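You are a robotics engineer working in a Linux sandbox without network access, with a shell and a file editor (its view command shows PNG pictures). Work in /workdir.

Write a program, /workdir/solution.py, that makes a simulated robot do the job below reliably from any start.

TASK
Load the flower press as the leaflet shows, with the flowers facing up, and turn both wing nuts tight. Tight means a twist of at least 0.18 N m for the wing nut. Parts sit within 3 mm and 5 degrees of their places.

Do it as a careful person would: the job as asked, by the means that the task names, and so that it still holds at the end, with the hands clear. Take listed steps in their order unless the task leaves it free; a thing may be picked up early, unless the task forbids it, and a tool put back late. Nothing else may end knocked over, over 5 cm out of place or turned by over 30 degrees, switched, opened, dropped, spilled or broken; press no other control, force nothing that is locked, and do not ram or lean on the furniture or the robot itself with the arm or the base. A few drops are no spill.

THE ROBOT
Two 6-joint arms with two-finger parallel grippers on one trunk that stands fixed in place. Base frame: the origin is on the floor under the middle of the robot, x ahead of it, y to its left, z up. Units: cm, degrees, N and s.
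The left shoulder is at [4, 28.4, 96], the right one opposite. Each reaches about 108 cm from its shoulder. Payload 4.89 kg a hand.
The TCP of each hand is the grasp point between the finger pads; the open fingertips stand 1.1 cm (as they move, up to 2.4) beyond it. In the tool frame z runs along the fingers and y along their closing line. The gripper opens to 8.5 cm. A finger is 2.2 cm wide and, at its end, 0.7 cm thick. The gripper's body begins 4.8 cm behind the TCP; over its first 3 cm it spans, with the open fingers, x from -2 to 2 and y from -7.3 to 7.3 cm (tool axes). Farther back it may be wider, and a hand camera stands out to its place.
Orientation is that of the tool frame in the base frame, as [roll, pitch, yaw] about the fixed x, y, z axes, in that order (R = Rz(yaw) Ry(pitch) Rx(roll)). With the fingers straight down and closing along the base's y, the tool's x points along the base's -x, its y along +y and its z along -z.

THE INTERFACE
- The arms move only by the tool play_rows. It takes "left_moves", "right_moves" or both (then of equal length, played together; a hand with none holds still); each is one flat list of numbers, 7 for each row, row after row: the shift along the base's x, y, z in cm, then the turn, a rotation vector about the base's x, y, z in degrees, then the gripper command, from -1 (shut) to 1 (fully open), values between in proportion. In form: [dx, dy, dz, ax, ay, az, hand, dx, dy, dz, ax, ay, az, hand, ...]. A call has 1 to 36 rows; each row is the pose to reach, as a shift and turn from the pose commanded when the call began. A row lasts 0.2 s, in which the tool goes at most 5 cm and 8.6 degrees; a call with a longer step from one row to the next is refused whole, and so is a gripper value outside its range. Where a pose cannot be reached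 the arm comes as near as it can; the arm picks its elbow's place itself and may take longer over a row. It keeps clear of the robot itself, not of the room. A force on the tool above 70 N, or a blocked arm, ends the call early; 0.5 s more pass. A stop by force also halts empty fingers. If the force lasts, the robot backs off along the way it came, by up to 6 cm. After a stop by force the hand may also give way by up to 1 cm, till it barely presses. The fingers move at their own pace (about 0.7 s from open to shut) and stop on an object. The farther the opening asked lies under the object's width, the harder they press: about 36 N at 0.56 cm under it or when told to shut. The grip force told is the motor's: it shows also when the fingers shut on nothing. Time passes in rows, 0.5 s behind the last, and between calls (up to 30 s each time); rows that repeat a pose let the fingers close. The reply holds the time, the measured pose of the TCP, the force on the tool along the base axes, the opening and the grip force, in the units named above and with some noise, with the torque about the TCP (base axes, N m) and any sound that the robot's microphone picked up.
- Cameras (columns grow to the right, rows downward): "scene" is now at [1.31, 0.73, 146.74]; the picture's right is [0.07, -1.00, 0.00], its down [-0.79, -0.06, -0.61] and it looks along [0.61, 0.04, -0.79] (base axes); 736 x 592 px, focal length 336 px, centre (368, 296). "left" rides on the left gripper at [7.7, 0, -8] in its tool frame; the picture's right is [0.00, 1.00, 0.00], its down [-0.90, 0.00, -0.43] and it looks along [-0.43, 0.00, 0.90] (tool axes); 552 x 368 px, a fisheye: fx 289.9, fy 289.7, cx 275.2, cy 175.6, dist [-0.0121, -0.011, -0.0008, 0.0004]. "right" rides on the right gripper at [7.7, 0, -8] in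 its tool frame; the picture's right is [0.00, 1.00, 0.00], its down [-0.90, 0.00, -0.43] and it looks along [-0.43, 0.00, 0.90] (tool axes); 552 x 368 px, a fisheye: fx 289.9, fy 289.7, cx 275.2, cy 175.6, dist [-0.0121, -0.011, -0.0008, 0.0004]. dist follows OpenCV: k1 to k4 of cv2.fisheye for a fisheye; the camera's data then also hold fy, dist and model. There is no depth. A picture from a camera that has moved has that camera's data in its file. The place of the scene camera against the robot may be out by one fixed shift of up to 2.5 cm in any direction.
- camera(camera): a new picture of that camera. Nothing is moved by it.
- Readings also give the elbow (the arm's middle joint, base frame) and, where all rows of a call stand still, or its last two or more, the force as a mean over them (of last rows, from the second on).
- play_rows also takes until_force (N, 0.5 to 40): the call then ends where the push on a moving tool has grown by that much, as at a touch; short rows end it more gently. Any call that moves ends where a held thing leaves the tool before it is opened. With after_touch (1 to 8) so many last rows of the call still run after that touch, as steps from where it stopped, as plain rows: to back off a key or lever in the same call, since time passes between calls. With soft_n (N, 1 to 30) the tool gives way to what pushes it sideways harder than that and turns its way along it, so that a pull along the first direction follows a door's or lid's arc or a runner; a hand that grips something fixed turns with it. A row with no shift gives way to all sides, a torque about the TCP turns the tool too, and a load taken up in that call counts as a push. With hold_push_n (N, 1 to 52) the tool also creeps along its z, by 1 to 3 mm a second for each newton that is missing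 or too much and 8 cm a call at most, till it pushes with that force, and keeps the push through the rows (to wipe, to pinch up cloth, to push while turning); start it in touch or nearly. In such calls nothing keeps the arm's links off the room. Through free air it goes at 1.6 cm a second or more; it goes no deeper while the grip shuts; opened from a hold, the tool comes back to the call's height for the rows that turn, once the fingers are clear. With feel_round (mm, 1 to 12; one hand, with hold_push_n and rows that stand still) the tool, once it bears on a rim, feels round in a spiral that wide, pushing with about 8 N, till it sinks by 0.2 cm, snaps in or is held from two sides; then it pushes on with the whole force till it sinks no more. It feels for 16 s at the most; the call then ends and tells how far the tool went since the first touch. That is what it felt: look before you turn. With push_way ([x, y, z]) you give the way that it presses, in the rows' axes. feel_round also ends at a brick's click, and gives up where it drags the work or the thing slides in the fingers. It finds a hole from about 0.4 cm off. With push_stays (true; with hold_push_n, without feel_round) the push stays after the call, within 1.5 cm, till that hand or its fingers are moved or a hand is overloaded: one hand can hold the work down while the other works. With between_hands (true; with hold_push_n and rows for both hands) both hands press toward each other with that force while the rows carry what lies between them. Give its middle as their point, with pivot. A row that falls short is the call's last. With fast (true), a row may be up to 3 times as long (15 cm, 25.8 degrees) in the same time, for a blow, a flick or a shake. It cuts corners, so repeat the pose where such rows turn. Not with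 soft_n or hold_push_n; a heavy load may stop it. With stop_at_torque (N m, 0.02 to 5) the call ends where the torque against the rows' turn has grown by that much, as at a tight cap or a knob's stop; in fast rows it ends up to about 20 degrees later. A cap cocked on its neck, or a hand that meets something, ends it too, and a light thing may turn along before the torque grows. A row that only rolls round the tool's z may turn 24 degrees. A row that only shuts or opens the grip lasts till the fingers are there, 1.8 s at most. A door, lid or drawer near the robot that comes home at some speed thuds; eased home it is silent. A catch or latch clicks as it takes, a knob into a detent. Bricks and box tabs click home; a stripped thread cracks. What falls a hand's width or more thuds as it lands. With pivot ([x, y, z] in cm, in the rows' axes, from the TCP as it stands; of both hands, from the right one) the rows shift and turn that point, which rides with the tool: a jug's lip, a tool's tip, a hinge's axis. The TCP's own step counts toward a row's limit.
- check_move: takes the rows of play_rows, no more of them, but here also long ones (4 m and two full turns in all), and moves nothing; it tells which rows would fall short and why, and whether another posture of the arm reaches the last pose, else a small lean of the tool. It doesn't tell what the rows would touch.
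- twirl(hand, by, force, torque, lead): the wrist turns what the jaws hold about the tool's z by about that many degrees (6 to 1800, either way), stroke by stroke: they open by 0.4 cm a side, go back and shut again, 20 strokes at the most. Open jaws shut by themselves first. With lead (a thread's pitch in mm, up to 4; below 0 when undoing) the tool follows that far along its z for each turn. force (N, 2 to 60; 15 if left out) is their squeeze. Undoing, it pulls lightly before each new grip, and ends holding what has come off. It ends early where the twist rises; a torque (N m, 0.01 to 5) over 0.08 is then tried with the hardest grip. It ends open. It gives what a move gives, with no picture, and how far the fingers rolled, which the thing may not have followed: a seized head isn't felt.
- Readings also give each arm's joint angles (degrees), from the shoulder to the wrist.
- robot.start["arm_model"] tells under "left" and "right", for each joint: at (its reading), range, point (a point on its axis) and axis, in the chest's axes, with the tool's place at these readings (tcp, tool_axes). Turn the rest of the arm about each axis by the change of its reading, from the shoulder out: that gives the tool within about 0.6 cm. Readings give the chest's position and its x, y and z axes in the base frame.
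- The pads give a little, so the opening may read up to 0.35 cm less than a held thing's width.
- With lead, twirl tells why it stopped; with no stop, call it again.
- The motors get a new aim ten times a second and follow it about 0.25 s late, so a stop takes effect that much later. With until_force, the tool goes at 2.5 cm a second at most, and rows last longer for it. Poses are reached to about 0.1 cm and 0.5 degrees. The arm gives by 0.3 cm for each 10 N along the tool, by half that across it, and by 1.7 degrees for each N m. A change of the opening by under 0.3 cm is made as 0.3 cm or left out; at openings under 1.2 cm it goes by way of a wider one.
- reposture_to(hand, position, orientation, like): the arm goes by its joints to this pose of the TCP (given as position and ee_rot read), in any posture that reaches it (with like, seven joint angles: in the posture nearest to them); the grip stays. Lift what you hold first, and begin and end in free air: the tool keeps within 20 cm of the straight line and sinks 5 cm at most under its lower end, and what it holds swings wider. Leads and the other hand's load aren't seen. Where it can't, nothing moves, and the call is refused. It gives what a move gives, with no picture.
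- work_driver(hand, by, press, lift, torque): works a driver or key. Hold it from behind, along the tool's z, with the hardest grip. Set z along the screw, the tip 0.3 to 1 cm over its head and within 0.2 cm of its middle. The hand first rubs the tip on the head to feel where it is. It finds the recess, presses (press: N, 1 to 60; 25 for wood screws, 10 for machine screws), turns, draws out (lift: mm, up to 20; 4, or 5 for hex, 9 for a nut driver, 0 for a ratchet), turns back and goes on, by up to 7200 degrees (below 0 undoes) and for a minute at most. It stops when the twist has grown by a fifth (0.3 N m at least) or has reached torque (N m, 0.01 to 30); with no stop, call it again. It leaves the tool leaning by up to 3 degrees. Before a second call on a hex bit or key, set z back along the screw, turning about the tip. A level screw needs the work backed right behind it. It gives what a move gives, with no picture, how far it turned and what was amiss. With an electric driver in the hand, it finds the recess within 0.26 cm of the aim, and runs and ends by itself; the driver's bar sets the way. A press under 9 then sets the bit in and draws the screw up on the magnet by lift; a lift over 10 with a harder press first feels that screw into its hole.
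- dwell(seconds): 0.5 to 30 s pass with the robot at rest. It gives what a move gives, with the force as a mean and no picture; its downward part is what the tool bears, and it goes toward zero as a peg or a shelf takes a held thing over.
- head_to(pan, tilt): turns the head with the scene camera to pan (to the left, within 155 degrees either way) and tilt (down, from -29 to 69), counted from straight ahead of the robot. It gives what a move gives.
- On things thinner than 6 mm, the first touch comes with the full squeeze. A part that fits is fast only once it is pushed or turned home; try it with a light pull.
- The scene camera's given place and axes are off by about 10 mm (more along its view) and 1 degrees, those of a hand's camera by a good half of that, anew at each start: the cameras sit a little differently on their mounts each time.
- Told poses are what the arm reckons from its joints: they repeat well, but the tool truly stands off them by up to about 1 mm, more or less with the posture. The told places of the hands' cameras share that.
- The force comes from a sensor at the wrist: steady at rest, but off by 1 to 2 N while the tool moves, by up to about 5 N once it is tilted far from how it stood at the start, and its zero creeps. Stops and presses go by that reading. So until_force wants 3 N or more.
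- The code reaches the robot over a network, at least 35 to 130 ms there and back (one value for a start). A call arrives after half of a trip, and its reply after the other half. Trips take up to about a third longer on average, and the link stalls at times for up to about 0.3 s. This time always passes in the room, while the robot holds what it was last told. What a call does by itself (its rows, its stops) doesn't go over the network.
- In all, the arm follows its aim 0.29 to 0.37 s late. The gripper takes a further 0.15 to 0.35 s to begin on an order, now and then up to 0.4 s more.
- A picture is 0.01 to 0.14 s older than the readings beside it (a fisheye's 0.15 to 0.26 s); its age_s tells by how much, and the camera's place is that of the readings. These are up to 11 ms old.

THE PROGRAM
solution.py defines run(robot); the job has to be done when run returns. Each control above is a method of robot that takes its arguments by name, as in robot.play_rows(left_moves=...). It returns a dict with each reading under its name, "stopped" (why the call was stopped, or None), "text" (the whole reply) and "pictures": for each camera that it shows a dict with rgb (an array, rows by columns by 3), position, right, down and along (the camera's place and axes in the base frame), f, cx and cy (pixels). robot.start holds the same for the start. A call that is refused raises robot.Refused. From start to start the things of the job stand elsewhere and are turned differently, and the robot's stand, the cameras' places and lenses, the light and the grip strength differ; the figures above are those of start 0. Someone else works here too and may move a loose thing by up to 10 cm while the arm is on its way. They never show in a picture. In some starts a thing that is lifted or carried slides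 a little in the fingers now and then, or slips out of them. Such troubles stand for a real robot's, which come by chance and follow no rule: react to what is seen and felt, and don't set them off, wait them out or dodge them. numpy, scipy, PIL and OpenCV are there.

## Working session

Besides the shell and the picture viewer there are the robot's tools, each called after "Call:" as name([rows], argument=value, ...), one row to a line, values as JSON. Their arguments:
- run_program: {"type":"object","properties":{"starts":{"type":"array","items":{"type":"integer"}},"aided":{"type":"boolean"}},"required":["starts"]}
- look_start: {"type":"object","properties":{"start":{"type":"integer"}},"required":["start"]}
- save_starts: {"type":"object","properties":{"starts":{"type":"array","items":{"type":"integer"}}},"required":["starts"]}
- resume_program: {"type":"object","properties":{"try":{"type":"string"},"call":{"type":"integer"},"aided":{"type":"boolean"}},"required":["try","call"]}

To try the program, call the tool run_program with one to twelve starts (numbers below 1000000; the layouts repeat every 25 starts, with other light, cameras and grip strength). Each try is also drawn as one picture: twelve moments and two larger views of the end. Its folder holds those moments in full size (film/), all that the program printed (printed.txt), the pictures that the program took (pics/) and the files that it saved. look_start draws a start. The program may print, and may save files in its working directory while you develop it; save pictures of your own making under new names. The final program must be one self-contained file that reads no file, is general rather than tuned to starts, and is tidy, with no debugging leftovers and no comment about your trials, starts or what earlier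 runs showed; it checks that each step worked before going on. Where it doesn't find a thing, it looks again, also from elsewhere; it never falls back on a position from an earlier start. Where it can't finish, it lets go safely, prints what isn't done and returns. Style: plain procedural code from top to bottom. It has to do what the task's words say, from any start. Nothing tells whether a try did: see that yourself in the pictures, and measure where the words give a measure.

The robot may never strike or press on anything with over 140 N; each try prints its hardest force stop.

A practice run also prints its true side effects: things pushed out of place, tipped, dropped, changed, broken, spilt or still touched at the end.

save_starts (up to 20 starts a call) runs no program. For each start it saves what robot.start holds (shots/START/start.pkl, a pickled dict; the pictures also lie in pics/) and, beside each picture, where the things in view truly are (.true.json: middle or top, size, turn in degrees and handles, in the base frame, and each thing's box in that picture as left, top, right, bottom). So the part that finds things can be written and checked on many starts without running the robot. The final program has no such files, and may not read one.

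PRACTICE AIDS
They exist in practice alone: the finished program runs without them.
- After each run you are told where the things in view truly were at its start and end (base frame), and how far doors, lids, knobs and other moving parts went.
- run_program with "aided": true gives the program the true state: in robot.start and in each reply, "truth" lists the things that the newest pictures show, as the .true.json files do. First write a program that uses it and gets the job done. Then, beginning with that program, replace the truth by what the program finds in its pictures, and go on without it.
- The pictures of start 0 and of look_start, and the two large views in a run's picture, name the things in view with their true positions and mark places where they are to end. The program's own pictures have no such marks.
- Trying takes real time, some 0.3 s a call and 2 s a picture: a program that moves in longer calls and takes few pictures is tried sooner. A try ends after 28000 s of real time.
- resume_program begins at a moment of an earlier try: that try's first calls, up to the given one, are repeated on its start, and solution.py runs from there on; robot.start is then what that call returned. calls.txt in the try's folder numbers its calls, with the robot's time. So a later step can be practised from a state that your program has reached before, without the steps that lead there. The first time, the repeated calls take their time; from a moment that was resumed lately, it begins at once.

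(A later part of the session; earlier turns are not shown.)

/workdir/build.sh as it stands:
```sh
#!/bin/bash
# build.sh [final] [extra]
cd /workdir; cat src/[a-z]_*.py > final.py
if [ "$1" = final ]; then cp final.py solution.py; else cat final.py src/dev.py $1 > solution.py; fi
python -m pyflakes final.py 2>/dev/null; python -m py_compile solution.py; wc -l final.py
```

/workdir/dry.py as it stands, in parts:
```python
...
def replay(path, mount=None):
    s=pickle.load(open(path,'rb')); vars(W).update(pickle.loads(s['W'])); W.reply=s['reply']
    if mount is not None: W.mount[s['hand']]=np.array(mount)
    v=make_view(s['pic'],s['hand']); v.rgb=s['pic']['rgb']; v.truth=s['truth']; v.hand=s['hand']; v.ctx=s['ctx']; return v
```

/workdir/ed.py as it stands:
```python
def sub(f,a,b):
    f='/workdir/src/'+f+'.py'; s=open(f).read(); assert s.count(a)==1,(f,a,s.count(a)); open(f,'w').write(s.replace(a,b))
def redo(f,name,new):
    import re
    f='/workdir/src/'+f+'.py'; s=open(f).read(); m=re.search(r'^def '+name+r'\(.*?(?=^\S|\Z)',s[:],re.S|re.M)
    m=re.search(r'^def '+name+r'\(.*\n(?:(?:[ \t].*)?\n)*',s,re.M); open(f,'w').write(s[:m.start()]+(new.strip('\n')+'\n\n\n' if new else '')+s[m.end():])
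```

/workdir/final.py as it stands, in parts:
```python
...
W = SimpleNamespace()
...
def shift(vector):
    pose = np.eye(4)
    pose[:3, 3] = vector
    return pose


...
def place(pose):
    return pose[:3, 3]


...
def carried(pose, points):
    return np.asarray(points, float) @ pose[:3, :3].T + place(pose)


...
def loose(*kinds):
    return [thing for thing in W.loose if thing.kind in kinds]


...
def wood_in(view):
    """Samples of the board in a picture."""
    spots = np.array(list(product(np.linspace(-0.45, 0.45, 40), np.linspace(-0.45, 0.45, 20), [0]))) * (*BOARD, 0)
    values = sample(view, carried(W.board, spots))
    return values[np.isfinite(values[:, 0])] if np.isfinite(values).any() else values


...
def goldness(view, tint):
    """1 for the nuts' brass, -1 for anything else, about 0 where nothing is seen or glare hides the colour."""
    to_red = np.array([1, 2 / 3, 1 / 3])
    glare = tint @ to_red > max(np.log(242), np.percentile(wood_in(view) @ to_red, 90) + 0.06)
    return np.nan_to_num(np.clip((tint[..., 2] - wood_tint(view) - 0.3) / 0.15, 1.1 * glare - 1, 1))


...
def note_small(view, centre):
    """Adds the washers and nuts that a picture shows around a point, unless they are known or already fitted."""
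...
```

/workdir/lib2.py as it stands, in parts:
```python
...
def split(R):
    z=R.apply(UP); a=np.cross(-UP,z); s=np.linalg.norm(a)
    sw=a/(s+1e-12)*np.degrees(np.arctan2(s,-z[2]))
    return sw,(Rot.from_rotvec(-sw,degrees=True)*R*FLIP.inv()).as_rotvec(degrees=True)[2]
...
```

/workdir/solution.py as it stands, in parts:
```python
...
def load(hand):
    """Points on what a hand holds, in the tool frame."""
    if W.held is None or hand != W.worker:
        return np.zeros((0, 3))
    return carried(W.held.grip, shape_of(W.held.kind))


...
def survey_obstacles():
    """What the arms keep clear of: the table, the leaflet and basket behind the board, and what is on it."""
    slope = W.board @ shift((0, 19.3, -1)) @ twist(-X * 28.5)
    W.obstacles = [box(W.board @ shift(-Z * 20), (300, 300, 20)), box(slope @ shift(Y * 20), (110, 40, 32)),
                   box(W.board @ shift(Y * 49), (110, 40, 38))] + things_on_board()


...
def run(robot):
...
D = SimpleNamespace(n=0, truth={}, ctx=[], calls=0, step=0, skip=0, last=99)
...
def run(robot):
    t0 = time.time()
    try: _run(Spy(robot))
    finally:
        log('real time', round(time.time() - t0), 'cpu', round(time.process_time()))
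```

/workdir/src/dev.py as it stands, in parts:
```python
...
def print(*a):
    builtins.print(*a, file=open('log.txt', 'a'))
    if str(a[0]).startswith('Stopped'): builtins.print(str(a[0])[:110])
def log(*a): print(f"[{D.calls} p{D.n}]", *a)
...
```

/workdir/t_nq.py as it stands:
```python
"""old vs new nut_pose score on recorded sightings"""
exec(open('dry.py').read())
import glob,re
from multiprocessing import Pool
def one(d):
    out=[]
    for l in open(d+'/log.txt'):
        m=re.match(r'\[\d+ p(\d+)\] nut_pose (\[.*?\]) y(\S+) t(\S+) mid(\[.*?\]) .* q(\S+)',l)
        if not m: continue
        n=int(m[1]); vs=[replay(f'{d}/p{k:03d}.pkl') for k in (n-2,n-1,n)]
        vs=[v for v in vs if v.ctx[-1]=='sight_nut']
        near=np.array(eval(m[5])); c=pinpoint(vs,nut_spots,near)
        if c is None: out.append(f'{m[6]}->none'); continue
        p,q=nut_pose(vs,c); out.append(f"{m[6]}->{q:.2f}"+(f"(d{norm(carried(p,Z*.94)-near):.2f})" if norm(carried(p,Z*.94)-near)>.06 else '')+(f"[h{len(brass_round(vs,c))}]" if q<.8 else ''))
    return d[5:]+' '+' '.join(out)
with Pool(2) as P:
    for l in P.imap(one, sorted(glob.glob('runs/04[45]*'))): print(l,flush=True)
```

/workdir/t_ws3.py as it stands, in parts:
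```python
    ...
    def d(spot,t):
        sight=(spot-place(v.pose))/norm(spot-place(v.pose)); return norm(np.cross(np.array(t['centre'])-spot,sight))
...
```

View /workdir/m.png

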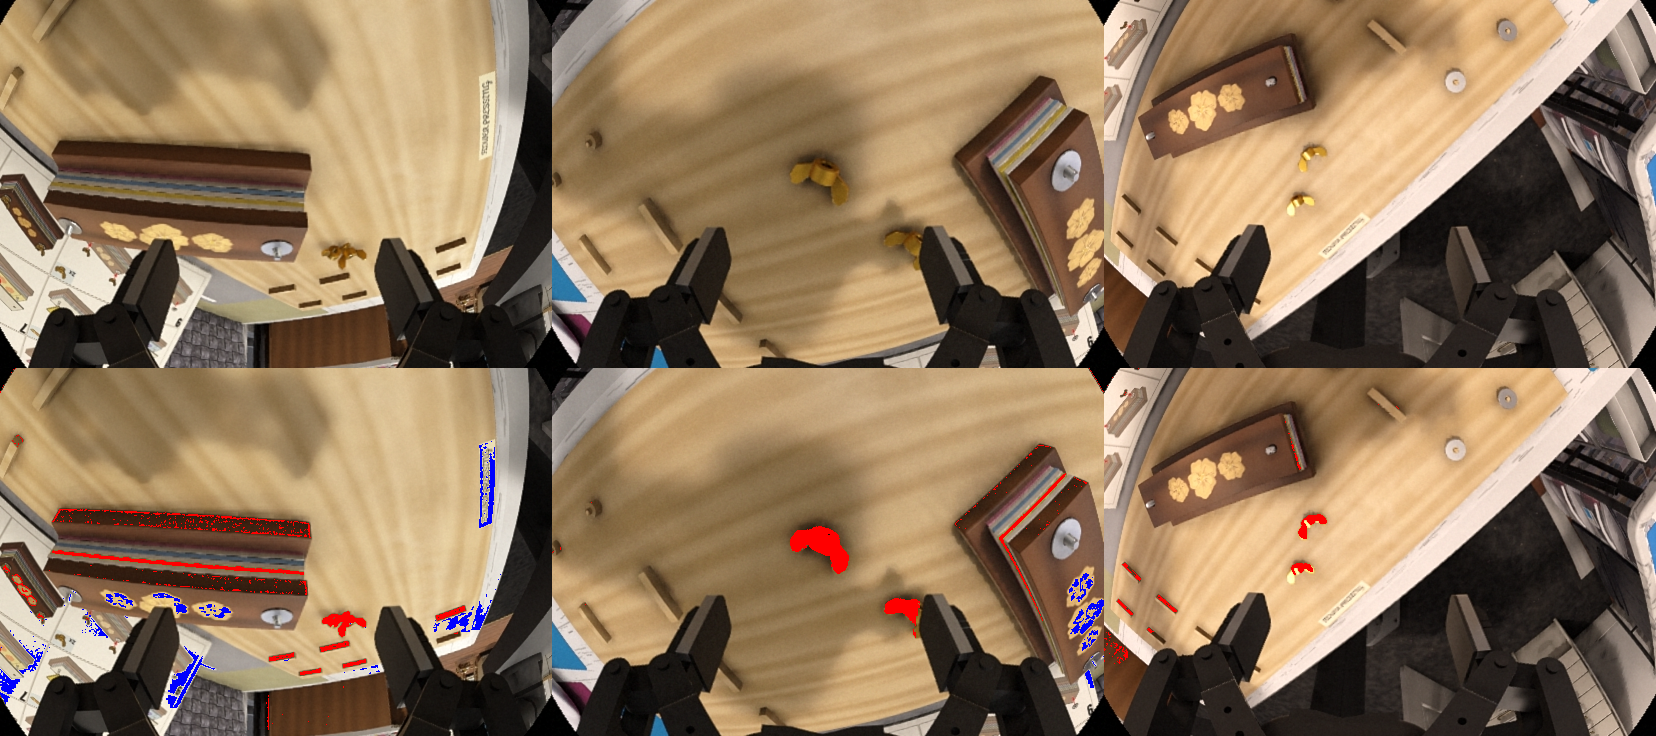

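```bash
cd /workdir && cat > /tmp/e4.py <<'EOF'
from ed import *
sub('d_small', '''    to_red = np.array([1, 2 / 3, 1 / 3])
    glare = tint @ to_red > max(np.log(242), np.percentile(wood_in(view) @ to_red, 90) + 0.06)
''', '''    to_green = np.array([1, -1 / 3, 1 / 3])
    glare = tint @ to_green > max(np.log(224), np.percentile(wood_in(view) @ to_green, 90) + 0.1)
''')
EOF
PYTHONPATH=. python /tmp/e4.py; ./build.sh; python t_nq.py | tr ' ' '\n' | grep -e "->" | awk -F'->' '$1<0.9 && $1>0.6 || $2+0<0.9 && $1>=0.9 || $2 ~ /none/' | tr '\n' ' '
cat > t_fp.py <<'EOF'
exec(open('dry.py').read())
import glob,re
from multiprocessing import Pool
def one(d):
    out=[]
    for l in open(d+'/log.txt'):
        m=re.match(r'\[\d+ p(\d+)\] nut_pose (\[.*?\]) y(\S+) t(\S+) mid(\[.*?\]) .* q(\S+)',l)
        if not m or float(m[6])<.65: continue
        n=int(m[1]); vs=[replay(f'{d}/p{k:03d}.pkl') for k in (n-2,n-1,n)]
        vs=[v for v in vs if v.ctx[-1]=='sight_nut']; near=np.array(eval(m[5]))
        W.loose=[SimpleNamespace(kind='nut',pose=shift(near-Z*.8))]; t0=time.process_time()
        for v in vs: note_small(v,near)
        out.append(f"({1-len(W.nuts)}:"+','.join(f"{t.kind[0]}{np.round(carried(inv(W.board),place(t.pose))).astype(int).tolist()}".replace(' ','') for t in W.loose[1:])+')')
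    return d[5:]+' '+' '.join(out)+(f' {time.process_time()-t0:.1f}s' if out else '')
with Pool(2) as P:
    for l in P.imap(one, sorted(glob.glob('runs/04[45]*'))): print(l,flush=True)
EOF
echo; python t_fp.py
```

```text
2093 final.py
0.70->0.70[h1575] 0.76->0.91 0.77->0.92 0.86->0.93 0.79->0.93 0.89->0.88 0.80->0.90 0.66->0.90 0.62->0.62[h1329] 0.82->0.86 0.70->0.87 0.76->0.89 0.82->0.93 
044_start300 (1:n[5,-8,0]) (1:n[5,-7,0]) (1:n[5,-7,0]) (1:n[5,-7,0]) (0:) 0.3s
044_start301 (1:n[7,1,0]) (1:n[9,2,0]) (1:) (1:n[7,1,0]) (0:) 0.2s
044_start302 (1:n[-8,-1,0]) (1:n[-8,-2,0]) (0:) (0:) (0:) 0.3s
044_start303 (1:n[5,4,0]) (1:n[-1,0,5]) (0:) (0:) (0:) 0.3s
044_start304 (1:n[-1,-2,0]) (1:n[-1,-2,0]) (0:) (0:) 0.3s
044_start305 (1:n[-8,-8,0]) (1:n[-6,-9,0]) (1:n[-6,-9,0]) (1:n[-6,-9,0]) (0:) 0.2s
044_start306 (1:n[-1,-7,0]) (1:n[-1,-8,0]) (0:) (0:) (0:) 0.3s
044_start307 (1:n[-1,-7,0]) (1:n[-1,-7,0]) (1:n[0,-7,0]) (0:) (0:) 0.3s
044_start308 (1:n[-4,-3,0]) (1:n[-4,-3,0]) (0:) (0:) 0.3s
044_start309 (1:n[-7,-8,0]) (1:n[-7,-8,0]) (0:) (0:) 0.3s
044_start310 (1:n[-7,-2,0]) (1:n[-6,-2,0]) (0:) (0:) 0.3s
044_start311 
045_start312 (1:n[-5,-2,0]) (1:n[-5,-2,0]) (0:) (0:) 0.3s
045_start313 (1:n[1,-8,0]) (1:n[4,-10,0]) (0:) 0.3s
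045_start314 (1:n[-5,2,0]) (1:n[-5,2,0]) (0:) (0:) 0.3s
045_start315 (1:n[4,-3,0]) (1:n[3,-2,0]) (1:n[4,-4,0]) (0:) (0:) 0.3s
045_start316 (1:n[7,-4,0]) (1:n[7,-5,0]) (0:) (0:) 0.3s
045_start317 (1:n[-5,-7,0]) (1:n[-5,-7,0]) (0:) 0.3s
045_start318 (1:n[-5,-4,0]) (1:n[-4,-4,0]) (1:n[-4,-4,0]) (1:n[-5,-4,0]) (0:) (0:) 0.3s
045_start319 (1:n[-8,-2,0]) (1:n[-13,2,0]) 0.3s
045_start320 (1:n[-5,-7,0]) (1:n[-5,-7,0]) (1:n[-5,-7,0]) (0:) 0.3s
045_start321 (1:n[6,-4,0]) (1:n[6,-4,0]) (0:) (0:) 0.3s
045_start322 (1:n[-6,1,0]) (1:) (1:) (0:) (0:) 0.2s
045_start336 (1:n[2,-6,0]) (1:n[2,-6,0]) (1:n[2,-6,0]) (1:n[0,-7,0]) (1:n[2,-6,0]) (0:) (0:) 0.3s
```

```bash
cd /workdir && cat > resume.py <<'EOF'
"""resume.py RUN STEP[:PIC] [LAST] [extra.py]: builds solution.py that goes on from that step (or that picture in it) of that run."""
import sys,glob,base64,os,pickle
d=sorted(glob.glob(f'runs/{sys.argv[1]}*'))[0]; step,*pic=map(int,sys.argv[2].split(':'))
if pic:
    state=pickle.load(open(f'{d}/p{pic[0]:03d}.pkl','rb'))['W']
    calls=[int(l.split()[0]) for l in open(d+'/trace.txt') if "('camera'," in l][pic[0]-1]-1
else:
    f=glob.glob(f'{d}/w{step:02d}_*.pkl')[0]; calls=int(os.path.basename(f).split('_')[1]); state=open(f,'rb').read()
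last=int(sys.argv[3]) if len(sys.argv)>3 else 99
open('extra.py','w').write(f'''
import base64
D.skip, D.last, D.calls = {step}, {last}, {calls}
def begin(robot):
    vars(W).update(pickle.loads(base64.b64decode({base64.b64encode(state)!r})))
    W.robot, W.reply = robot, robot.start
    survey_obstacles()
'''+(open(sys.argv[4]).read() if len(sys.argv)>4 else ''))
os.system('./build.sh extra.py'); print('try',os.path.basename(d),'call',calls)
EOF
cat > x_stop.py <<'EOF'
def run_down(side): raise SystemExit
EOF
cat > x_stop.py <<'EOF'
def run_down(side): return True
EOF
python resume.py 045_start319 10:70 11 x_stop.py; sed -n '286,289p' runs/045_start319/calls.txt | cut -c1-120
```

```text
2093 final.py
try 045_start319 call 287
286 643.0 s play_rows
287 649.9 s play_rows
288 650.0 s camera
289 654.9 s play_rows
```

```bash
cd /workdir && ls && tail -40 solution.py
```

```text
__pycache__
build.sh
cal1.py
cal18.npy
cam0.py
col.py
col0.pkl
col1.pkl
crop.py
dry.py
e1.py
e2.py
e3.py
e4.py
ed.py
exp.py
exp2.py
extra.py
final.py
geo1.py
geo2.py
kin0.py
leaf.py
lf.sh
lg.sh
lib0.py
lib1.py
lib2.py
m.png
m2.png
m3.png
mleft.png
mont.py
mounts.pkl
mright.png
o1.txt
o2.txt
pics
recal.py
resume.py
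runs
shots
show.py
solution.py
src
src_v1
src_v2
src_v3
src_v4
src_v5
src_v6
start0
t1.py
t_a.py
t_b.py
t_b2.py
t_b3.py
t_c.py
t_cr.py
t_dry.py
t_dw.py
t_find.py
t_fp.py
t_g.py
t_gl.py
t_ho.py
t_m.py
t_n.py
t_n2.py
t_nq.py
t_o.py
t_pl2.py
t_plan.py
t_pr.py
t_s.py
t_sh.py
t_sv.py
t_sv2.py
t_sw.py
t_t.py
t_w.py
t_wg.py
t_ws.py
t_ws2.py
t_ws3.py
tab.py
ws3.pkl
x_drop.py
x_feel.py
x_flat.py
x_flat2.py
x_last.py
x_stop.py
x_stress.py
x_stress2.py
    g = W.held.grip; _cg(v); r = W.held.grip
    log('check_grip', f"{W.held.kind} d{_r(place(r) - place(g))} {_r(turn_of(r @ inv(g)), 1)} world {_pose(v.tool @ r)} {near(tn(W.held.kind), place(v.tool))}")
wrap('take', lambda r, h, t, *a, **k: f"{h} {t.kind} w{opening(h)} f{W.reply[h + '_gripper_force']} tilt {tilt_of(W.aim[h]):.0f} q{_r(W.reply[h + '_joint angles'], 0)}")
wrap('find_small', lambda r, k, n: f"{[(c.kind, _r(place(c.pose), 1)) for c in W.loose]}")
wrap('sight_washer', lambda r, h, c, y: f"{h} {r} {_pose(c.pose)} {near('washer', place(c.pose))}")
wrap('nut_pose', lambda r, v, c: f"{_pose(r[0])} mid{_r(carried(r[0], Z * .94))} roll {np.degrees(np.arcsin(r[0][2, 0])):.0f} q{r[1]:.2f} {near('wing nut', c)}")
wrap('nut_in_hand', lambda r, *a: f"q{r[1]:.2f}")
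wrap('plan_standing', lambda r, n: f"{r[0]:.1f} {r[1]}" + ('' if r[3] is None else f" goal {_pose(r[3])}"))
wrap('plan_shifting', lambda r, n: f"{r[0]:.1f} {r[1]}")
wrap('plan_threading', lambda r, n, s: f"{r}")
wrap('upward_force', lambda r, h: f"{r} z{measured(h)[2, 3]:.2f} nut {_pose(measured(h) @ W.held.grip)}")
wrap('thread_washer', lambda r, h, *a: f"done {near('washer', place(measured(h)))}")
wrap('turn_nut', lambda r, s, a, **k: f"{s} {r} turned {W.nuts[s].turned:.0f} T{W.reply[W.worker + '_ft_torque'][2]} w{opening(W.worker)} {_r(place(measured(W.worker)))}" + (f" {near('wing nut', bolt(s, 6))} {near('press base', bolt(s, 6))}" if D.truth else ''))
wrap('pinch_wings', lambda r, s, l: None if 'tighten' not in D.ctx else f"room {r[0]:.0f} free {r[1]}")
for _n in ('search_card', 'sight_base', 'thread_card', 'confirm_card', 'measure_base', 'sight_nut', 'thread_nut', 'set_down'): wrap(_n)
wrap('recover', lambda r: 'recovered')
wrap('shove', lambda r, t, h=None: f"{t.kind} {'' if h is None else 'HEAP '}to {_pose(t.pose)}")
wrap('sight_wings', lambda r, s: f"{r} {(W.nuts[s].wings + yaw_of(W.base)) % 180:.0f} bolt {_r(bolt(s, 0)[:2])} {near('wing nut', bolt(s, 6))}")
for _n in ('load_layer', 'fit_washer', 'start_nut', 'run_down', 'tighten'): wrap(_n, lambda r, k: f"{k} -> {r} at {W.reply.get('clock')}")
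_persist = persist
def persist(goes, step, *argument):
    D.step += step.__name__ != 'survey'
    if D.step < D.skip: return
    pickle.dump(state(), open(f'w{D.step:02d}_{D.calls:04d}_{step.__name__}.pkl', 'wb'))
    _persist(goes, step, *argument)
    if D.step >= D.last: raise Trouble('end of test')
_run = run
def run(robot):
    t0 = time.time()
    try: _run(Spy(robot))
    finally:
        log('real time', round(time.time() - t0), 'cpu', round(time.process_time()))

import base64
D.skip, D.last, D.calls = 10, 11, 287
def begin(robot):
    vars(W).update(pickle.loads(base64.b64decode(b'gASVOyIAAAAAAAB9lCiMA2FybZR9lCiMBGxlZnSUjAV0eXBlc5SMD1NpbXBsZU5hbWVzcGFjZZSTlClSlH2UKIwEc2lkZZRLAYwEcm9vdJSMFm51bXB5Ll9jb3JlLm11bHRpYXJyYXmUjAxfcmVjb25zdHJ1Y3SUk5SMBW51bXB5lIwHbmRhcnJheZSTlEsAhZRDAWKUh5RSlChLAUsDhZRoDowFZHR5cGWUk5SMAmY4lImIh5RSlChLA4wBPJROTk5K/////0r/////SwB0lGKJQxgAAAAAAAAYQMP1KFyPAkVAcT0K16MAWECUdJRijAV1cHBlcpRoC4wGc2NhbGFylJOUaBpDCJnVmjxuQEVAlIaUUpSMBGZvcmWUaCFoGkMIu3V32sCZQ0CUhpRSlIwFYXNpZGWUaCFoGkMIal1qhH7OKkCUhpRSlIwEbGlua5RoIWgaQwjnLn8XdyAkQJSGlFKUjARoYW5klGghaBpDCKJFtvP9LDhAlIaUUpSMBmxpbWl0c5RoDWgQSwCFlGgSh5RSlChLAUsGSwKGlGgaiUNgAAAAAABAZcAAAAAAAEBlQAAAAAAAwFfAAAAAAAAAXEAAAAAAAAAAQAAAAAAAgGRAAAAAAACAUMAAAAAAABBxQAAAAAAAQGXAAAAAAABAZUAAAAAAAOBlwAAAAAAA4GVAlHSUYnVijAVyaWdodJRoBilSlH2UKGgJSv////9oCmgNaBBLAIWUaBKHlFKUKEsBSwOFlGgaiUMYAAAAAAAAGEA9CtejcP1EwHE9CtejAFhAlHSUYmgfaCFoGkMIsUcZB21ARUCUhpRSlGglaCFoGkMITbC/WlKaQ0CUhpRSlGgpaCFoGkMISyNm9nnMKkCUhpRSlGgtaCFoGkMIRnyY9RQQJECUhpRSlGgxaCFoGkMIwNAjRs8xOECUhpRSlGg1aA1oEEsAhZRoEoeUUpQoSwFLBksChpRoGolDYAAAAAAAQGXAAAAAAABAZUAAAAAAAMBXwAAAAAAAAFxAAAAAAAAAAEAAAAAAAIBkQAAAAAAAgFDAAAAAAAAQcUAAAAAAAEBlwAAAAAAAQGVAAAAAAADgZcAAAAAAAOBlQJR0lGJ1YnWMA2FpbZR9lChoA2gNaBBLAIWUaBKHlFKUKEsBSwRLBIaUaBqJQ4A5UM+ib4PovxwWPFK3keS/6rOgyTQKmzwAAAAAAABGQBwWPFK3keS/OVDPom+D6D/8DhOxa7CWPOJ6FK5HAVBAB1wUMyamobwAAAAAAAAAAAAAAAAAAPC/cT0K16MAXUAAAAAAAAAAAAAAAAAAAAAAAAAAAAAAAAAAAAAAAADwP5R0lGJoPGgNaBBLAIWUaBKHlFKUKEsBSwRLBIaUaBqJQ4DE6yFKVCTAv2Z6XD6Zvu8/bLEVAznOcTwmYf5KXoZEQGZ6XD6Zvu8/xOshSlQkwD91kRYJFIKhvKfvr/X4hzjAB1wUMyamobwAAAAAAAAAAAAAAAAAAPC/v3asOh1zVEAAAAAAAAAAAAAAAAAAAAAAAAAAAAAAAAAAAAAAAADwP5R0lGJ1jAV3aWR0aJR9lChoA0dAIQAAAAAAAGg8R0AhAAAAAAAAdYwFbW91bnSUfZQoaANoDWgQSwCFlGgSh5RSlChLAUsGhZRoGolDMGmJT4PlN8S/Nlc4Enr41D8JkbIBbXXiv9VjAh6oZ7A/vJZdirRX6L8Chyda0AawP5R0lGJoPGgNaBBLAIWUaBKHlFKUKEsBSwaFlGgaiUMwhdtLZaBQrb8VYZNrJRTXv3SucA+KrLY/x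RQi4Fmh3r+An+lXnivBP3JDqhud5dM/lHSUYnWMBndvcmtlcpRoPIwEaGVsZJROjAZzcHJlYWSUR0AAAAAAAAAAjAN0b3CUaCFoGkMIjEN5B+q/UkCUhpRSlIwEYmFzZZRoDWgQSwCFlGgSh5RSlChLAUsESwSGlGgaiUOANQ0Jrb0D6j96V3RdZqLiPwAAAAAAAAAA54KfIVfoSUB6V3RdZqLivzUNCa29A+o/AAAAAAAAAAB4Yi3UEXFDwAAAAAAAAAAAAAAAAAAAAAAAAAAAAADwP4xDeQfqv1JAAAAAAAAAAAAAAAAAAAAAAAAAAAAAAAAAAAAAAAAA8D+UdJRijAZhc3RyYXmUiYwFbG9vc2WUXZRoBilSlH2UKIwEa2luZJSMA251dJSMBHBvc2WUaA1oEEsAhZRoEoeUUpQoSwFLBEsEhpRoGolDgAAAAAAAAPA/AAAAAAAAAAAAAAAAAAAAAM0iDbw4fURAAAAAAAAAAAAAAAAAAADwPwAAAAAAAAAAuS493xH4N8AAAAAAAAAAAAAAAAAAAAAAAAAAAAAA8D+MQ3kH6r9SQAAAAAAAAAAAAAAAAAAAAAAAAAAAAAAAAAAAAAAAAPA/lHSUYowEbG9zdJSJaDFoPIwEZ3JpcJRoDWgQSwCFlGgSh5RSlChLAUsESwSGlGgaiUOAFm1Yeo7o2r/0C4p0qOPVvxhtWHqO6Oo/wGuIog6hAcAGS8MVpqLsv/V6v7OJWY28BUvDFaai3L+AR+F6FK7jvwifo4Z1lsM/HC1SQvYR7r8Gn6OGdZbTv8B8SO1KhwRAAAAAAAAAAAAAAAAAAAAAAAAAAAAAAAAAAAAAAAAA8D+UdJRiaGhHP/AAAAAAAAB1YmGMBXJhY2tzlF2UKGgNaBBLAIWUaBKHlFKUKEsBSwRLBIaUaBqJQ4BPDIVGDGRIv/KkRWv//+8/BnB3NdPHRDzTPO9Rx30/QPOkRWv//++/TgyFRgxkSL+6F17s9WJMvJRypw4L2RnABua5sv9eTLxbigeTO81EvAAAAAAAAPA/jEN5B+r/UkAAAAAAAAAAAAAAAAAAAAAAAAAAAAAAAAAAAAAAAADwP5R0lGJoDWgQSwCFlGgSh5RSlChLAUsESwSGlGgaiUOATwyFRgxkSL/ypEVr///vPwZwdzXTx0Q8atd2UXBTTEDzpEVr///vv04MhUYMZEi/uhde7PViTLw4v6yMh71NwAbmubL/Xky8W4oHkzvNRLwAAAAAAADwP4xDeQfq/1JAAAAAAAAAAAAAAAAAAAAAAAAAAAAAAAAAAAAAAAAA8D+UdJRiaA1oEEsAhZRoEoeUUpQoSwFLBEsEhpRoGolDgE8MhUYMZEi/8qRFa///7z8GcHc108dEPByAU+hJJUhA86RFa///779ODIVGDGRIv7oXXuz1Yky81N6yLtnlGcAG5rmy/15MvFuKB5M7zUS8AAAAAAAA8D+MQ3kH6v9SQAAAAAAAAAAAAAAAAAAAAAAAAAAAAAAAAAAAAAAAAPA/lHSUYmgNaBBLAIWUaBKHlFKUKEsBSwRLBIaUaBqJQ4BPDIVGDGRIv/KkRWv//+8/BnB3NdPHRDxDj6XIFvJDQPOkRWv//++/TgyFRgxkSL+6F17s9WJMvLQorR5y3xnABua5sv9eTLxbigeTO81EvAAAAAAAAPA/jEN5B+r/UkAAAAAAAAAAAAAAAAAAAAAAAAAAAAAAAAAAAAAAAADwP5R0lGJoDWgQSwCFlGgSh5RSlChLAUsESwSGlGgaiUOATwyFRgxkSL/ypEVr///vPwZwdzXTx0Q8kebIMT0gSEDzpEVr///vv04MhUYMZEi/uhde7PViTLx0CKyqurxNwAbmubL/Xky8W4oHkzvNRLwAAAAAAADwP4xDeQfq/1JAAAAAAAAAAAAAAAAAAAAAAAAAAAAAAAAAAAAAAAAA8D+UdJRiaA1oEEsAhZRoEoeUUpQoSwFLBEsEhpRoGolDgE8MhUYMZEi/8qRFa///7z8GcHc108dEPPZwAQh9WExA86RFa///779ODIVGDGRIv7oXXuz1Yky89JS4PkDsGcAG5rmy/15MvFuKB5M7zUS8AAAAAAAA8D+MQ3kH6v9SQAAAAAAAAAAAAAAAAAAAAAAAAAAAAAAAAAAAAAAAAPA/lHSUYmgNaBBLAIWUaBKHlFKUKEsBSwRLBIaUaBqJQ4BPDIVGDGRIv/KkRWv//+8/BnB3NdPHRDy39RoSCu1DQPOkRWv//++/TgyFRgxkSL+6F17s9WJMvLBRq8jtu03ABua5sv9eTLxbigeTO81EvAAAAAAAAPA/jEN5B+r/UkAAAAAAAAAAAAAAAAAAAAAAAAAAAAAAAAAAAAAAAADwP5R0lGJljARwZWdzlF2UK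GgNaBBLAIWUaBKHlFKUKEsBSwOFlGgaiUMYWJ9HDhn9P0CqWfkFBr1LwIxDeQfqv1JAlHSUYmgNaBBLAIWUaBKHlFKUKEsBSwOFlGgaiUMYcB1nlB78P0CU1q4i2MBPwIxDeQfqv1JAlHSUYmWMBXN0YWNrlF2UKIwEcGlua5SMBXBsYWlulIwEYmx1ZZRo2YwGeWVsbG93lGjZjAVwbGF0ZZRljAN3YXmUSwCMB3dhc2hlcnOUXZQoSv////9LAWWMBG51dHOUfZSMBm1pc3NlZJRdlIwEZHVkc5RdlIwJbGV0X2dvX2F0lGghaBpDCKAqiSl5dkNAlIaUUpSMCW9ic3RhY2xlc5RdlChoDWgQSwCFlGgSh5RSlChLAUsESwSGlGgaiUOATwyFRgxkSL/ypEVr///vPwZwdzXTx0Q82+ulMF38RUDzpEVr///vv04MhUYMZEi/uhde7PViTLweNtkGUnxAwAbmubL/Xky8W4oHkzvNRLwAAAAAAADwP4xDeQfqP1BAAAAAAAAAAAAAAAAAAAAAAAAAAAAAAAAAAAAAAAAA8D+UdJRiaA1oEEsAhZRoEoeUUpQoSwFLA4WUaBqJQxgAAAAAAMBiQAAAAAAAwGJAAAAAAAAAJECUdJRihpRoDWgQSwCFlGgSh5RSlChLAUsESwSGlGgaiUOATwyFRgxkSL9hJg2ORB/sP14hpVfEid4/FaPFsOAeVkDzpEVr///vv5u/GE5gb0W/Gbpy6s1GN794we6uj4BAwAbmubL/Xky8sSeU5cSJ3r+Vi8EQRR/sP+XhoUcPoVNAAAAAAAAAAAAAAAAAAAAAAAAAAAAAAAAAAAAAAAAA8D+UdJRiaA1oEEsAhZRoEoeUUpQoSwFLA4WUaBqJQxgAAAAAAIBLQAAAAAAAADRAAAAAAAAAMECUdJRihpRoDWgQSwCFlGgSh5RSlChLAUsESwSGlGgaiUOATwyFRgxkSL/ypEVr///vPwZwdzXTx0Q8Ep9jXy4+V0DzpEVr///vv04MhUYMZEi/uhde7PViTLyVtTIt/YBAwAbmubL/Xky8W4oHkzvNRLwAAAAAAADwP4xDeQfqf1dAAAAAAAAAAAAAAAAAAAAAAAAAAAAAAAAAAAAAAAAA8D+UdJRiaA1oEEsAhZRoEoeUUpQoSwFLA4WUaBqJQxgAAAAAAIBLQAAAAAAAADRAAAAAAAAAM0CUdJRihpRoDWgQSwCFlGgSh5RSlChLAUsESwSGlGgaiUOANQ0Jrb0D6j96V3RdZqLiPwAAAAAAAAAA54KfIVfoSUB6V3RdZqLivzUNCa29A+o/AAAAAAAAAAB4Yi3UEXFDwAAAAAAAAAAAAAAAAAAAAAAAAAAAAADwPybdEqGD+VJAAAAAAAAAAAAAAAAAAAAAAAAAAAAAAAAAAAAAAAAA8D+UdJRiaA1oEEsAhZRoEoeUUpQoSwFLA4WUaBqJQxjNzMzMzMwjQAAAAAAAABBAzczMzMzM7D+UdJRihpRoDWgQSwCFlGgSh5RSlChLAUsESwSGlGgaiUOANQ0Jrb0D6j96V3RdZqLiPwAAAAAAAAAA54KfIVfoSUB6V3RdZqLivzUNCa29A+o/AAAAAAAAAAB4Yi3UEXFDwAAAAAAAAAAAAAAAAAAAAAAAAAAAAADwP1kQRtS2bFNAAAAAAAAAAAAAAAAAAAAAAAAAAAAAAAAAAAAAAAAA8D+UdJRiaA1oEEsAhZRoEoeUUpQoSwFLA4WUaBqJQxgAAAAAAAAjQJqZmZmZmQVAmZmZmZmZBUCUdJRihpRoDWgQSwCFlGgSh5RSlChLAUsESwSGlGgaiUOAAAAAAAAA8D8AAAAAAAAAAAAAAAAAAAAAQGH+a9+nRkAAAAAAAAAAAAAAAAAAAPA/AAAAAAAAAACJ134IxRxBwAAAAAAAAAAAAAAAAAAAAAAAAAAAAADwPybdEqGDiVNAAAAAAAAAAAAAAAAAAAAAAAAAAAAAAAAAAAAAAAAA8D+UdJRiaA1oEEsAhZRoEoeUUpQoSwFLA4WUaBqJQxgzMzMzMzPTPzMzMzMzM9M/MzMzMzMzCUCUdJRihpRoDWgQSwCFlGgSh5RSlChLAUsESwSGlGgaiUOAAAAAAAAA8D8AAAAAAAAAAAAAAAAAAAAAjqRA184oTUAAAAAAAAAAAAAAAAAAAPA/AAAAAAAAAABn7dufXsVFwAAAAAAAAAAAAAAAAAAAAAAAAAAAAADwPybdEqGDiVNAAAAAAAAAAAAAAAAAAAAAAAAAAAAAAAAAAAAAAAAA8D+UdJRiaA1oEEsAhZRoEoeUUpQoSwFLA4WUaBqJQxgzMzMzMzPTPzMzMzMzM9M/MzMzMzMzCUCUdJRihpRoDWgQSwCFlGgSh5RSlChLAUsES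wSGlGgaiUOATwyFRgxkSL/ypEVr///vPwZwdzXTx0Q8i0R2ntN+P0DzpEVr///vv04MhUYMZEi/uhde7PViTLxoiTynW8juvwbmubL/Xky8W4oHkzvNRLwAAAAAAADwP4xDeQfq31JAAAAAAAAAAAAAAAAAAAAAAAAAAAAAAAAAAAAAAAAA8D+UdJRiaA1oEEsAhZRoEoeUUpQoSwFLA4WUaBqJQxiamZmZmZnZP5qZmZmZmQFAAAAAAAAA4D+UdJRihpRoDWgQSwCFlGgSh5RSlChLAUsESwSGlGgaiUOATwyFRgxkSL/ypEVr///vPwZwdzXTx0Q8GzVoBbt8P0DzpEVr///vv04MhUYMZEi/uhde7PViTLz+qTNUhewnwAbmubL/Xky8W4oHkzvNRLwAAAAAAADwP4xDeQfq31JAAAAAAAAAAAAAAAAAAAAAAAAAAAAAAAAAAAAAAAAA8D+UdJRiaA1oEEsAhZRoEoeUUpQoSwFLA4WUaBqJQxiamZmZmZnZP5qZmZmZmQFAAAAAAAAA4D+UdJRihpRoDWgQSwCFlGgSh5RSlChLAUsESwSGlGgaiUOATwyFRgxkSL/ypEVr///vPwZwdzXTx0Q8Rlu6d/ZTTEDzpEVr///vv04MhUYMZEi/uhde7PViTLwLw3SZh/1KwAbmubL/Xky8W4oHkzvNRLwAAAAAAADwP4xDeQfq31JAAAAAAAAAAAAAAAAAAAAAAAAAAAAAAAAAAAAAAAAA8D+UdJRiaA1oEEsAhZRoEoeUUpQoSwFLA4WUaBqJQxiamZmZmZnZP5qZmZmZmQFAAAAAAAAA4D+UdJRihpRoDWgQSwCFlGgSh5RSlChLAUsESwSGlGgaiUOATwyFRgxkSL/ypEVr///vPwZwdzXTx0Q8jlMzK+pSTEDzpEVr///vv04MhUYMZEi/uhde7PViTLyyXfK/wz5QwAbmubL/Xky8W4oHkzvNRLwAAAAAAADwP4xDeQfq31JAAAAAAAAAAAAAAAAAAAAAAAAAAAAAAAAAAAAAAAAA8D+UdJRiaA1oEEsAhZRoEoeUUpQoSwFLA4WUaBqJQxiamZmZmZnZP5qZmZmZmQFAAAAAAAAA4D+UdJRihpRoDWgQSwCFlGgSh5RSlChLAUsESwSGlGgaiUOATwyFRgxkSL/ypEVr///vPwZwdzXTx0Q8+AOXDtAlSEDzpEVr///vv04MhUYMZEi/uhde7PViTLxo65enzC7vvwbmubL/Xky8W4oHkzvNRLwAAAAAAADwP4xDeQfq31JAAAAAAAAAAAAAAAAAAAAAAAAAAAAAAAAAAAAAAAAA8D+UdJRiaA1oEEsAhZRoEoeUUpQoSwFLA4WUaBqJQxiamZmZmZnZP5qZmZmZmQFAAAAAAAAA4D+UdJRihpRoDWgQSwCFlGgSh5RSlChLAUsESwSGlGgaiUOATwyFRgxkSL/ypEVr///vPwZwdzXTx0Q8QPwPwsMkSEDzpEVr///vv04MhUYMZEi/uhde7PViTLweYDlk7PInwAbmubL/Xky8W4oHkzvNRLwAAAAAAADwP4xDeQfq31JAAAAAAAAAAAAAAAAAAAAAAAAAAAAAAAAAAAAAAAAA8D+UdJRiaA1oEEsAhZRoEoeUUpQoSwFLA4WUaBqJQxiamZmZmZnZP5qZmZmZmQFAAAAAAAAA4D+UdJRihpRoDWgQSwCFlGgSh5RSlChLAUsESwSGlGgaiUOATwyFRgxkSL/ypEVr///vPwZwdzXTx0Q8HxPp7pzyQ0DzpEVr///vv04MhUYMZEi/uhde7PViTLxoOmonlPvuvwbmubL/Xky8W4oHkzvNRLwAAAAAAADwP4xDeQfq31JAAAAAAAAAAAAAAAAAAAAAAAAAAAAAAAAAAAAAAAAA8D+UdJRiaA1oEEsAhZRoEoeUUpQoSwFLA4WUaBqJQxiamZmZmZnZP5qZmZmZmQFAAAAAAAAA4D+UdJRihpRoDWgQSwCFlGgSh5RSlChLAUsESwSGlGgaiUOATwyFRgxkSL/ypEVr///vPwZwdzXTx0Q8ZwtiopDxQ0DzpEVr///vv04MhUYMZEi/uhde7PViTLwOhTbcuO8nwAbmubL/Xky8W4oHkzvNRLwAAAAAAADwP4xDeQfq31JAAAAAAAAAAAAAAAAAAAAAAAAAAAAAAAAAAAAAAAAA8D+UdJRiaA1oEEsAhZRoEoeUUpQoSwFLA4WUaBqJQxiamZmZmZnZP5qZmZmZmQFAAAAAAAAA4D+UdJRihpRoDWgQSwCFlGgSh5RSlChLAUsESwSGlGgaiUOATwyFRgxkSL/ypEVr///vPwZwdzXTx0Q8bWoMWMMgSEDzpEVr///vv04MhUYMZEi/uhde7PViTLxHDHS3uvxKw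AbmubL/Xky8W4oHkzvNRLwAAAAAAADwP4xDeQfq31JAAAAAAAAAAAAAAAAAAAAAAAAAAAAAAAAAAAAAAAAA8D+UdJRiaA1oEEsAhZRoEoeUUpQoSwFLA4WUaBqJQxiamZmZmZnZP5qZmZmZmQFAAAAAAAAA4D+UdJRihpRoDWgQSwCFlGgSh5RSlChLAUsESwSGlGgaiUOATwyFRgxkSL/ypEVr///vPwZwdzXTx0Q8tWKFC7cfSEDzpEVr///vv04MhUYMZEi/uhde7PViTLxQAvJOXT5QwAbmubL/Xky8W4oHkzvNRLwAAAAAAADwP4xDeQfq31JAAAAAAAAAAAAAAAAAAAAAAAAAAAAAAAAAAAAAAAAA8D+UdJRiaA1oEEsAhZRoEoeUUpQoSwFLA4WUaBqJQxiamZmZmZnZP5qZmZmZmQFAAAAAAAAA4D+UdJRihpRoDWgQSwCFlGgSh5RSlChLAUsESwSGlGgaiUOATwyFRgxkSL/ypEVr///vPwZwdzXTx0Q80vRELgNZTEDzpEVr///vv04MhUYMZEi/uhde7PViTLxonMUnBWLvvwbmubL/Xky8W4oHkzvNRLwAAAAAAADwP4xDeQfq31JAAAAAAAAAAAAAAAAAAAAAAAAAAAAAAAAAAAAAAAAA8D+UdJRiaA1oEEsAhZRoEoeUUpQoSwFLA4WUaBqJQxiamZmZmZnZP5qZmZmZmQFAAAAAAAAA4D+UdJRihpRoDWgQSwCFlGgSh5RSlChLAUsESwSGlGgaiUOATwyFRgxkSL/ypEVr///vPwZwdzXTx0Q8Gu294fZXTEDzpEVr///vv04MhUYMZEi/uhde7PViTLwuOzzsH/YnwAbmubL/Xky8W4oHkzvNRLwAAAAAAADwP4xDeQfq31JAAAAAAAAAAAAAAAAAAAAAAAAAAAAAAAAAAAAAAAAA8D+UdJRiaA1oEEsAhZRoEoeUUpQoSwFLA4WUaBqJQxiamZmZmZnZP5qZmZmZmQFAAAAAAAAA4D+UdJRihpRoDWgQSwCFlGgSh5RSlChLAUsESwSGlGgaiUOATwyFRgxkSL/ypEVr///vPwZwdzXTx0Q8k3leOJDtQ0DzpEVr///vv04MhUYMZEi/uhde7PViTLyDVXPV7ftKwAbmubL/Xky8W4oHkzvNRLwAAAAAAADwP4xDeQfq31JAAAAAAAAAAAAAAAAAAAAAAAAAAAAAAAAAAAAAAAAA8D+UdJRiaA1oEEsAhZRoEoeUUpQoSwFLA4WUaBqJQxiamZmZmZnZP5qZmZmZmQFAAAAAAAAA4D+UdJRihpRoDWgQSwCFlGgSh5RSlChLAUsESwSGlGgaiUOATwyFRgxkSL/ypEVr///vPwZwdzXTx0Q823HX64PsQ0DzpEVr///vv04MhUYMZEi/uhde7PViTLzupvHd9j1QwAbmubL/Xky8W4oHkzvNRLwAAAAAAADwP4xDeQfq31JAAAAAAAAAAAAAAAAAAAAAAAAAAAAAAAAAAAAAAAAA8D+UdJRiaA1oEEsAhZRoEoeUUpQoSwFLA4WUaBqJQxiamZmZmZnZP5qZmZmZmQFAAAAAAAAA4D+UdJRihpRoDWgQSwCFlGgSh5RSlChLAUsESwSGlGgaiUOAAAAAAAAA8D8AAAAAAAAAAAAAAAAAAAAAWJ9HDhn9P0AAAAAAAAAAAAAAAAAAAPA/AAAAAAAAAACqWfkFBr1LwAAAAAAAAAAAAAAAAAAAAAAAAAAAAADwP/Kp321Q5lJAAAAAAAAAAAAAAAAAAAAAAAAAAAAAAAAAAAAAAAAA8D+UdJRiaA1oEEsAhZRoEoeUUpQoSwFLA4WUaBqJQxgzMzMzMzPjPzMzMzMzM+M/MzMzMzMz4z+UdJRihpRoDWgQSwCFlGgSh5RSlChLAUsESwSGlGgaiUOAAAAAAAAA8D8AAAAAAAAAAAAAAAAAAAAAcB1nlB78P0AAAAAAAAAAAAAAAAAAAPA/AAAAAAAAAACU1q4i2MBPwAAAAAAAAAAAAAAAAAAAAAAAAAAAAADwP/Kp321Q5lJAAAAAAAAAAAAAAAAAAAAAAAAAAAAAAAAAAAAAAAAA8D+UdJRiaA1oEEsAhZRoEoeUUpQoSwFLA4WUaBqJQxgzMzMzMzPjPzMzMzMzM+M/MzMzMzMz4z+UdJRihpRoDWgQSwCFlGgSh5RSlChLAUsESwSGlGgaiUOAvK8WE9q86z87VYdzdpjdPwT0Os5SI8i/0rXJw8RoREDpcfd7ffnfvxYJhACeuuk/UP0oZIqq1L90mS6I9Do4wAaqbWdN1mI/JubEbpvr1z9kx1RR6bHtP6bJBB+1H1NAAAAAAAAAAAAAAAAAAAAAAAAAAAAAAAAAAAAAAAAA8D+UdJRiaA1oE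EsAhZRoEoeUUpQoSwFLA4WUaBqJQxjNzMzMzMz8PwAAAAAAAOg/ZmZmZmZm7j+UdJRihpRljAVib2FyZJRoDWgQSwCFlGgSh5RSlChLAUsESwSGlGgaiUOATwyFRgxkSL/ypEVr///vPwZwdzXTx0Q82+ulMF38RUDzpEVr///vv04MhUYMZEi/uhde7PViTLweNtkGUnxAwAbmubL/Xky8W4oHkzvNRLwAAAAAAADwP4xDeQfqv1JAAAAAAAAAAAAAAAAAAAAAAAAAAAAAAAAAAAAAAAAA8D+UdJRidS4=')))
    W.robot, W.reply = robot, robot.start
    survey_obstacles()
def run_down(side): return True
```

Call:
resume_program(try="045_start319", call=287)

```text
start 319: the program ran to its end; ended at 917 s after 127 calls; force stops 0; side effects: none; picture: runs/046_start319/film.png
truly, at the start (base frame, cm): press base middle [51.9, -39.2, 78.2], turned 142.0 degrees; pink flower blotter middle [39.9, -6.5, 76.2], turned -90.0 degrees; plain blotter middle [48.3, -6.5, 76.2], turned -90.0 degrees; blue flower blotter middle [48.3, -59.5, 76.2], turned -90.0 degrees; plain blotter middle [31.5, -6.5, 76.2], turned -90.0 degrees; yellow flower blotter middle [56.7, -6.5, 76.3], turned -90.0 degrees; plain blotter middle [56.7, -59.5, 76.3], turned -90.0 degrees; press plate middle [39.9, -59.5, 76.6], turned -90.0 degrees; washer middle [32.0, -55.5, 75.9], turned -90.0 degrees; washer middle [32.0, -63.5, 75.9], turned -90.0 degrees; wing nut middle [35.9, -31.4, 75.7], turned -177.0 degrees; wing nut middle [42.1, -25.7, 75.8], turned -45.0 degrees; flower press leaflet middle [73.5, -41.0, 87.4], turned -90.0 degrees; large blue mat middle [63.0, -76.3, 74.0], turned 177.0 degrees; grey silicone mat middle [52.8, -35.3, 74.1], turned 180.0 degrees; flower pressing board middle [44.0, -33.0, 75.1], turned -90.0 degrees
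truly, at the end (base frame, cm): press base middle [51.8, -38.8, 78.2], turned 145.0 degrees; pink flower blotter middle [51.8, -38.8, 77.0], turned -35.0 degrees; plain blotter middle [51.8, -38.9, 78.2], turned -35.0 degrees; blue flower blotter middle [51.8, -38.8, 77.8], turned -35.0 degrees; plain blotter middle [51.8, -38.8, 77.4], turned -35.0 degrees; yellow flower blotter middle [51.8, -38.9, 78.6], turned -35.0 degrees; plain blotter middle [51.8, -38.9, 79.0], turned -35.0 degrees; press plate middle [51.7, -38.8, 79.8], turned -35.0 degrees; washer middle [45.2, -34.2, 80.5], turned -14.0 degrees; washer middle [58.3, -43.4, 80.5], turned 121.0 degrees; wing nut middle [45.2, -34.2, 82.0], turned -131.0 degrees; wing nut middle [58.3, -43.4, 82.1], turned -142.0 degrees
Stopped: end of test. Not done: screwing a nut on, tightening a nut, tightening a nut, tightening a nut.
```

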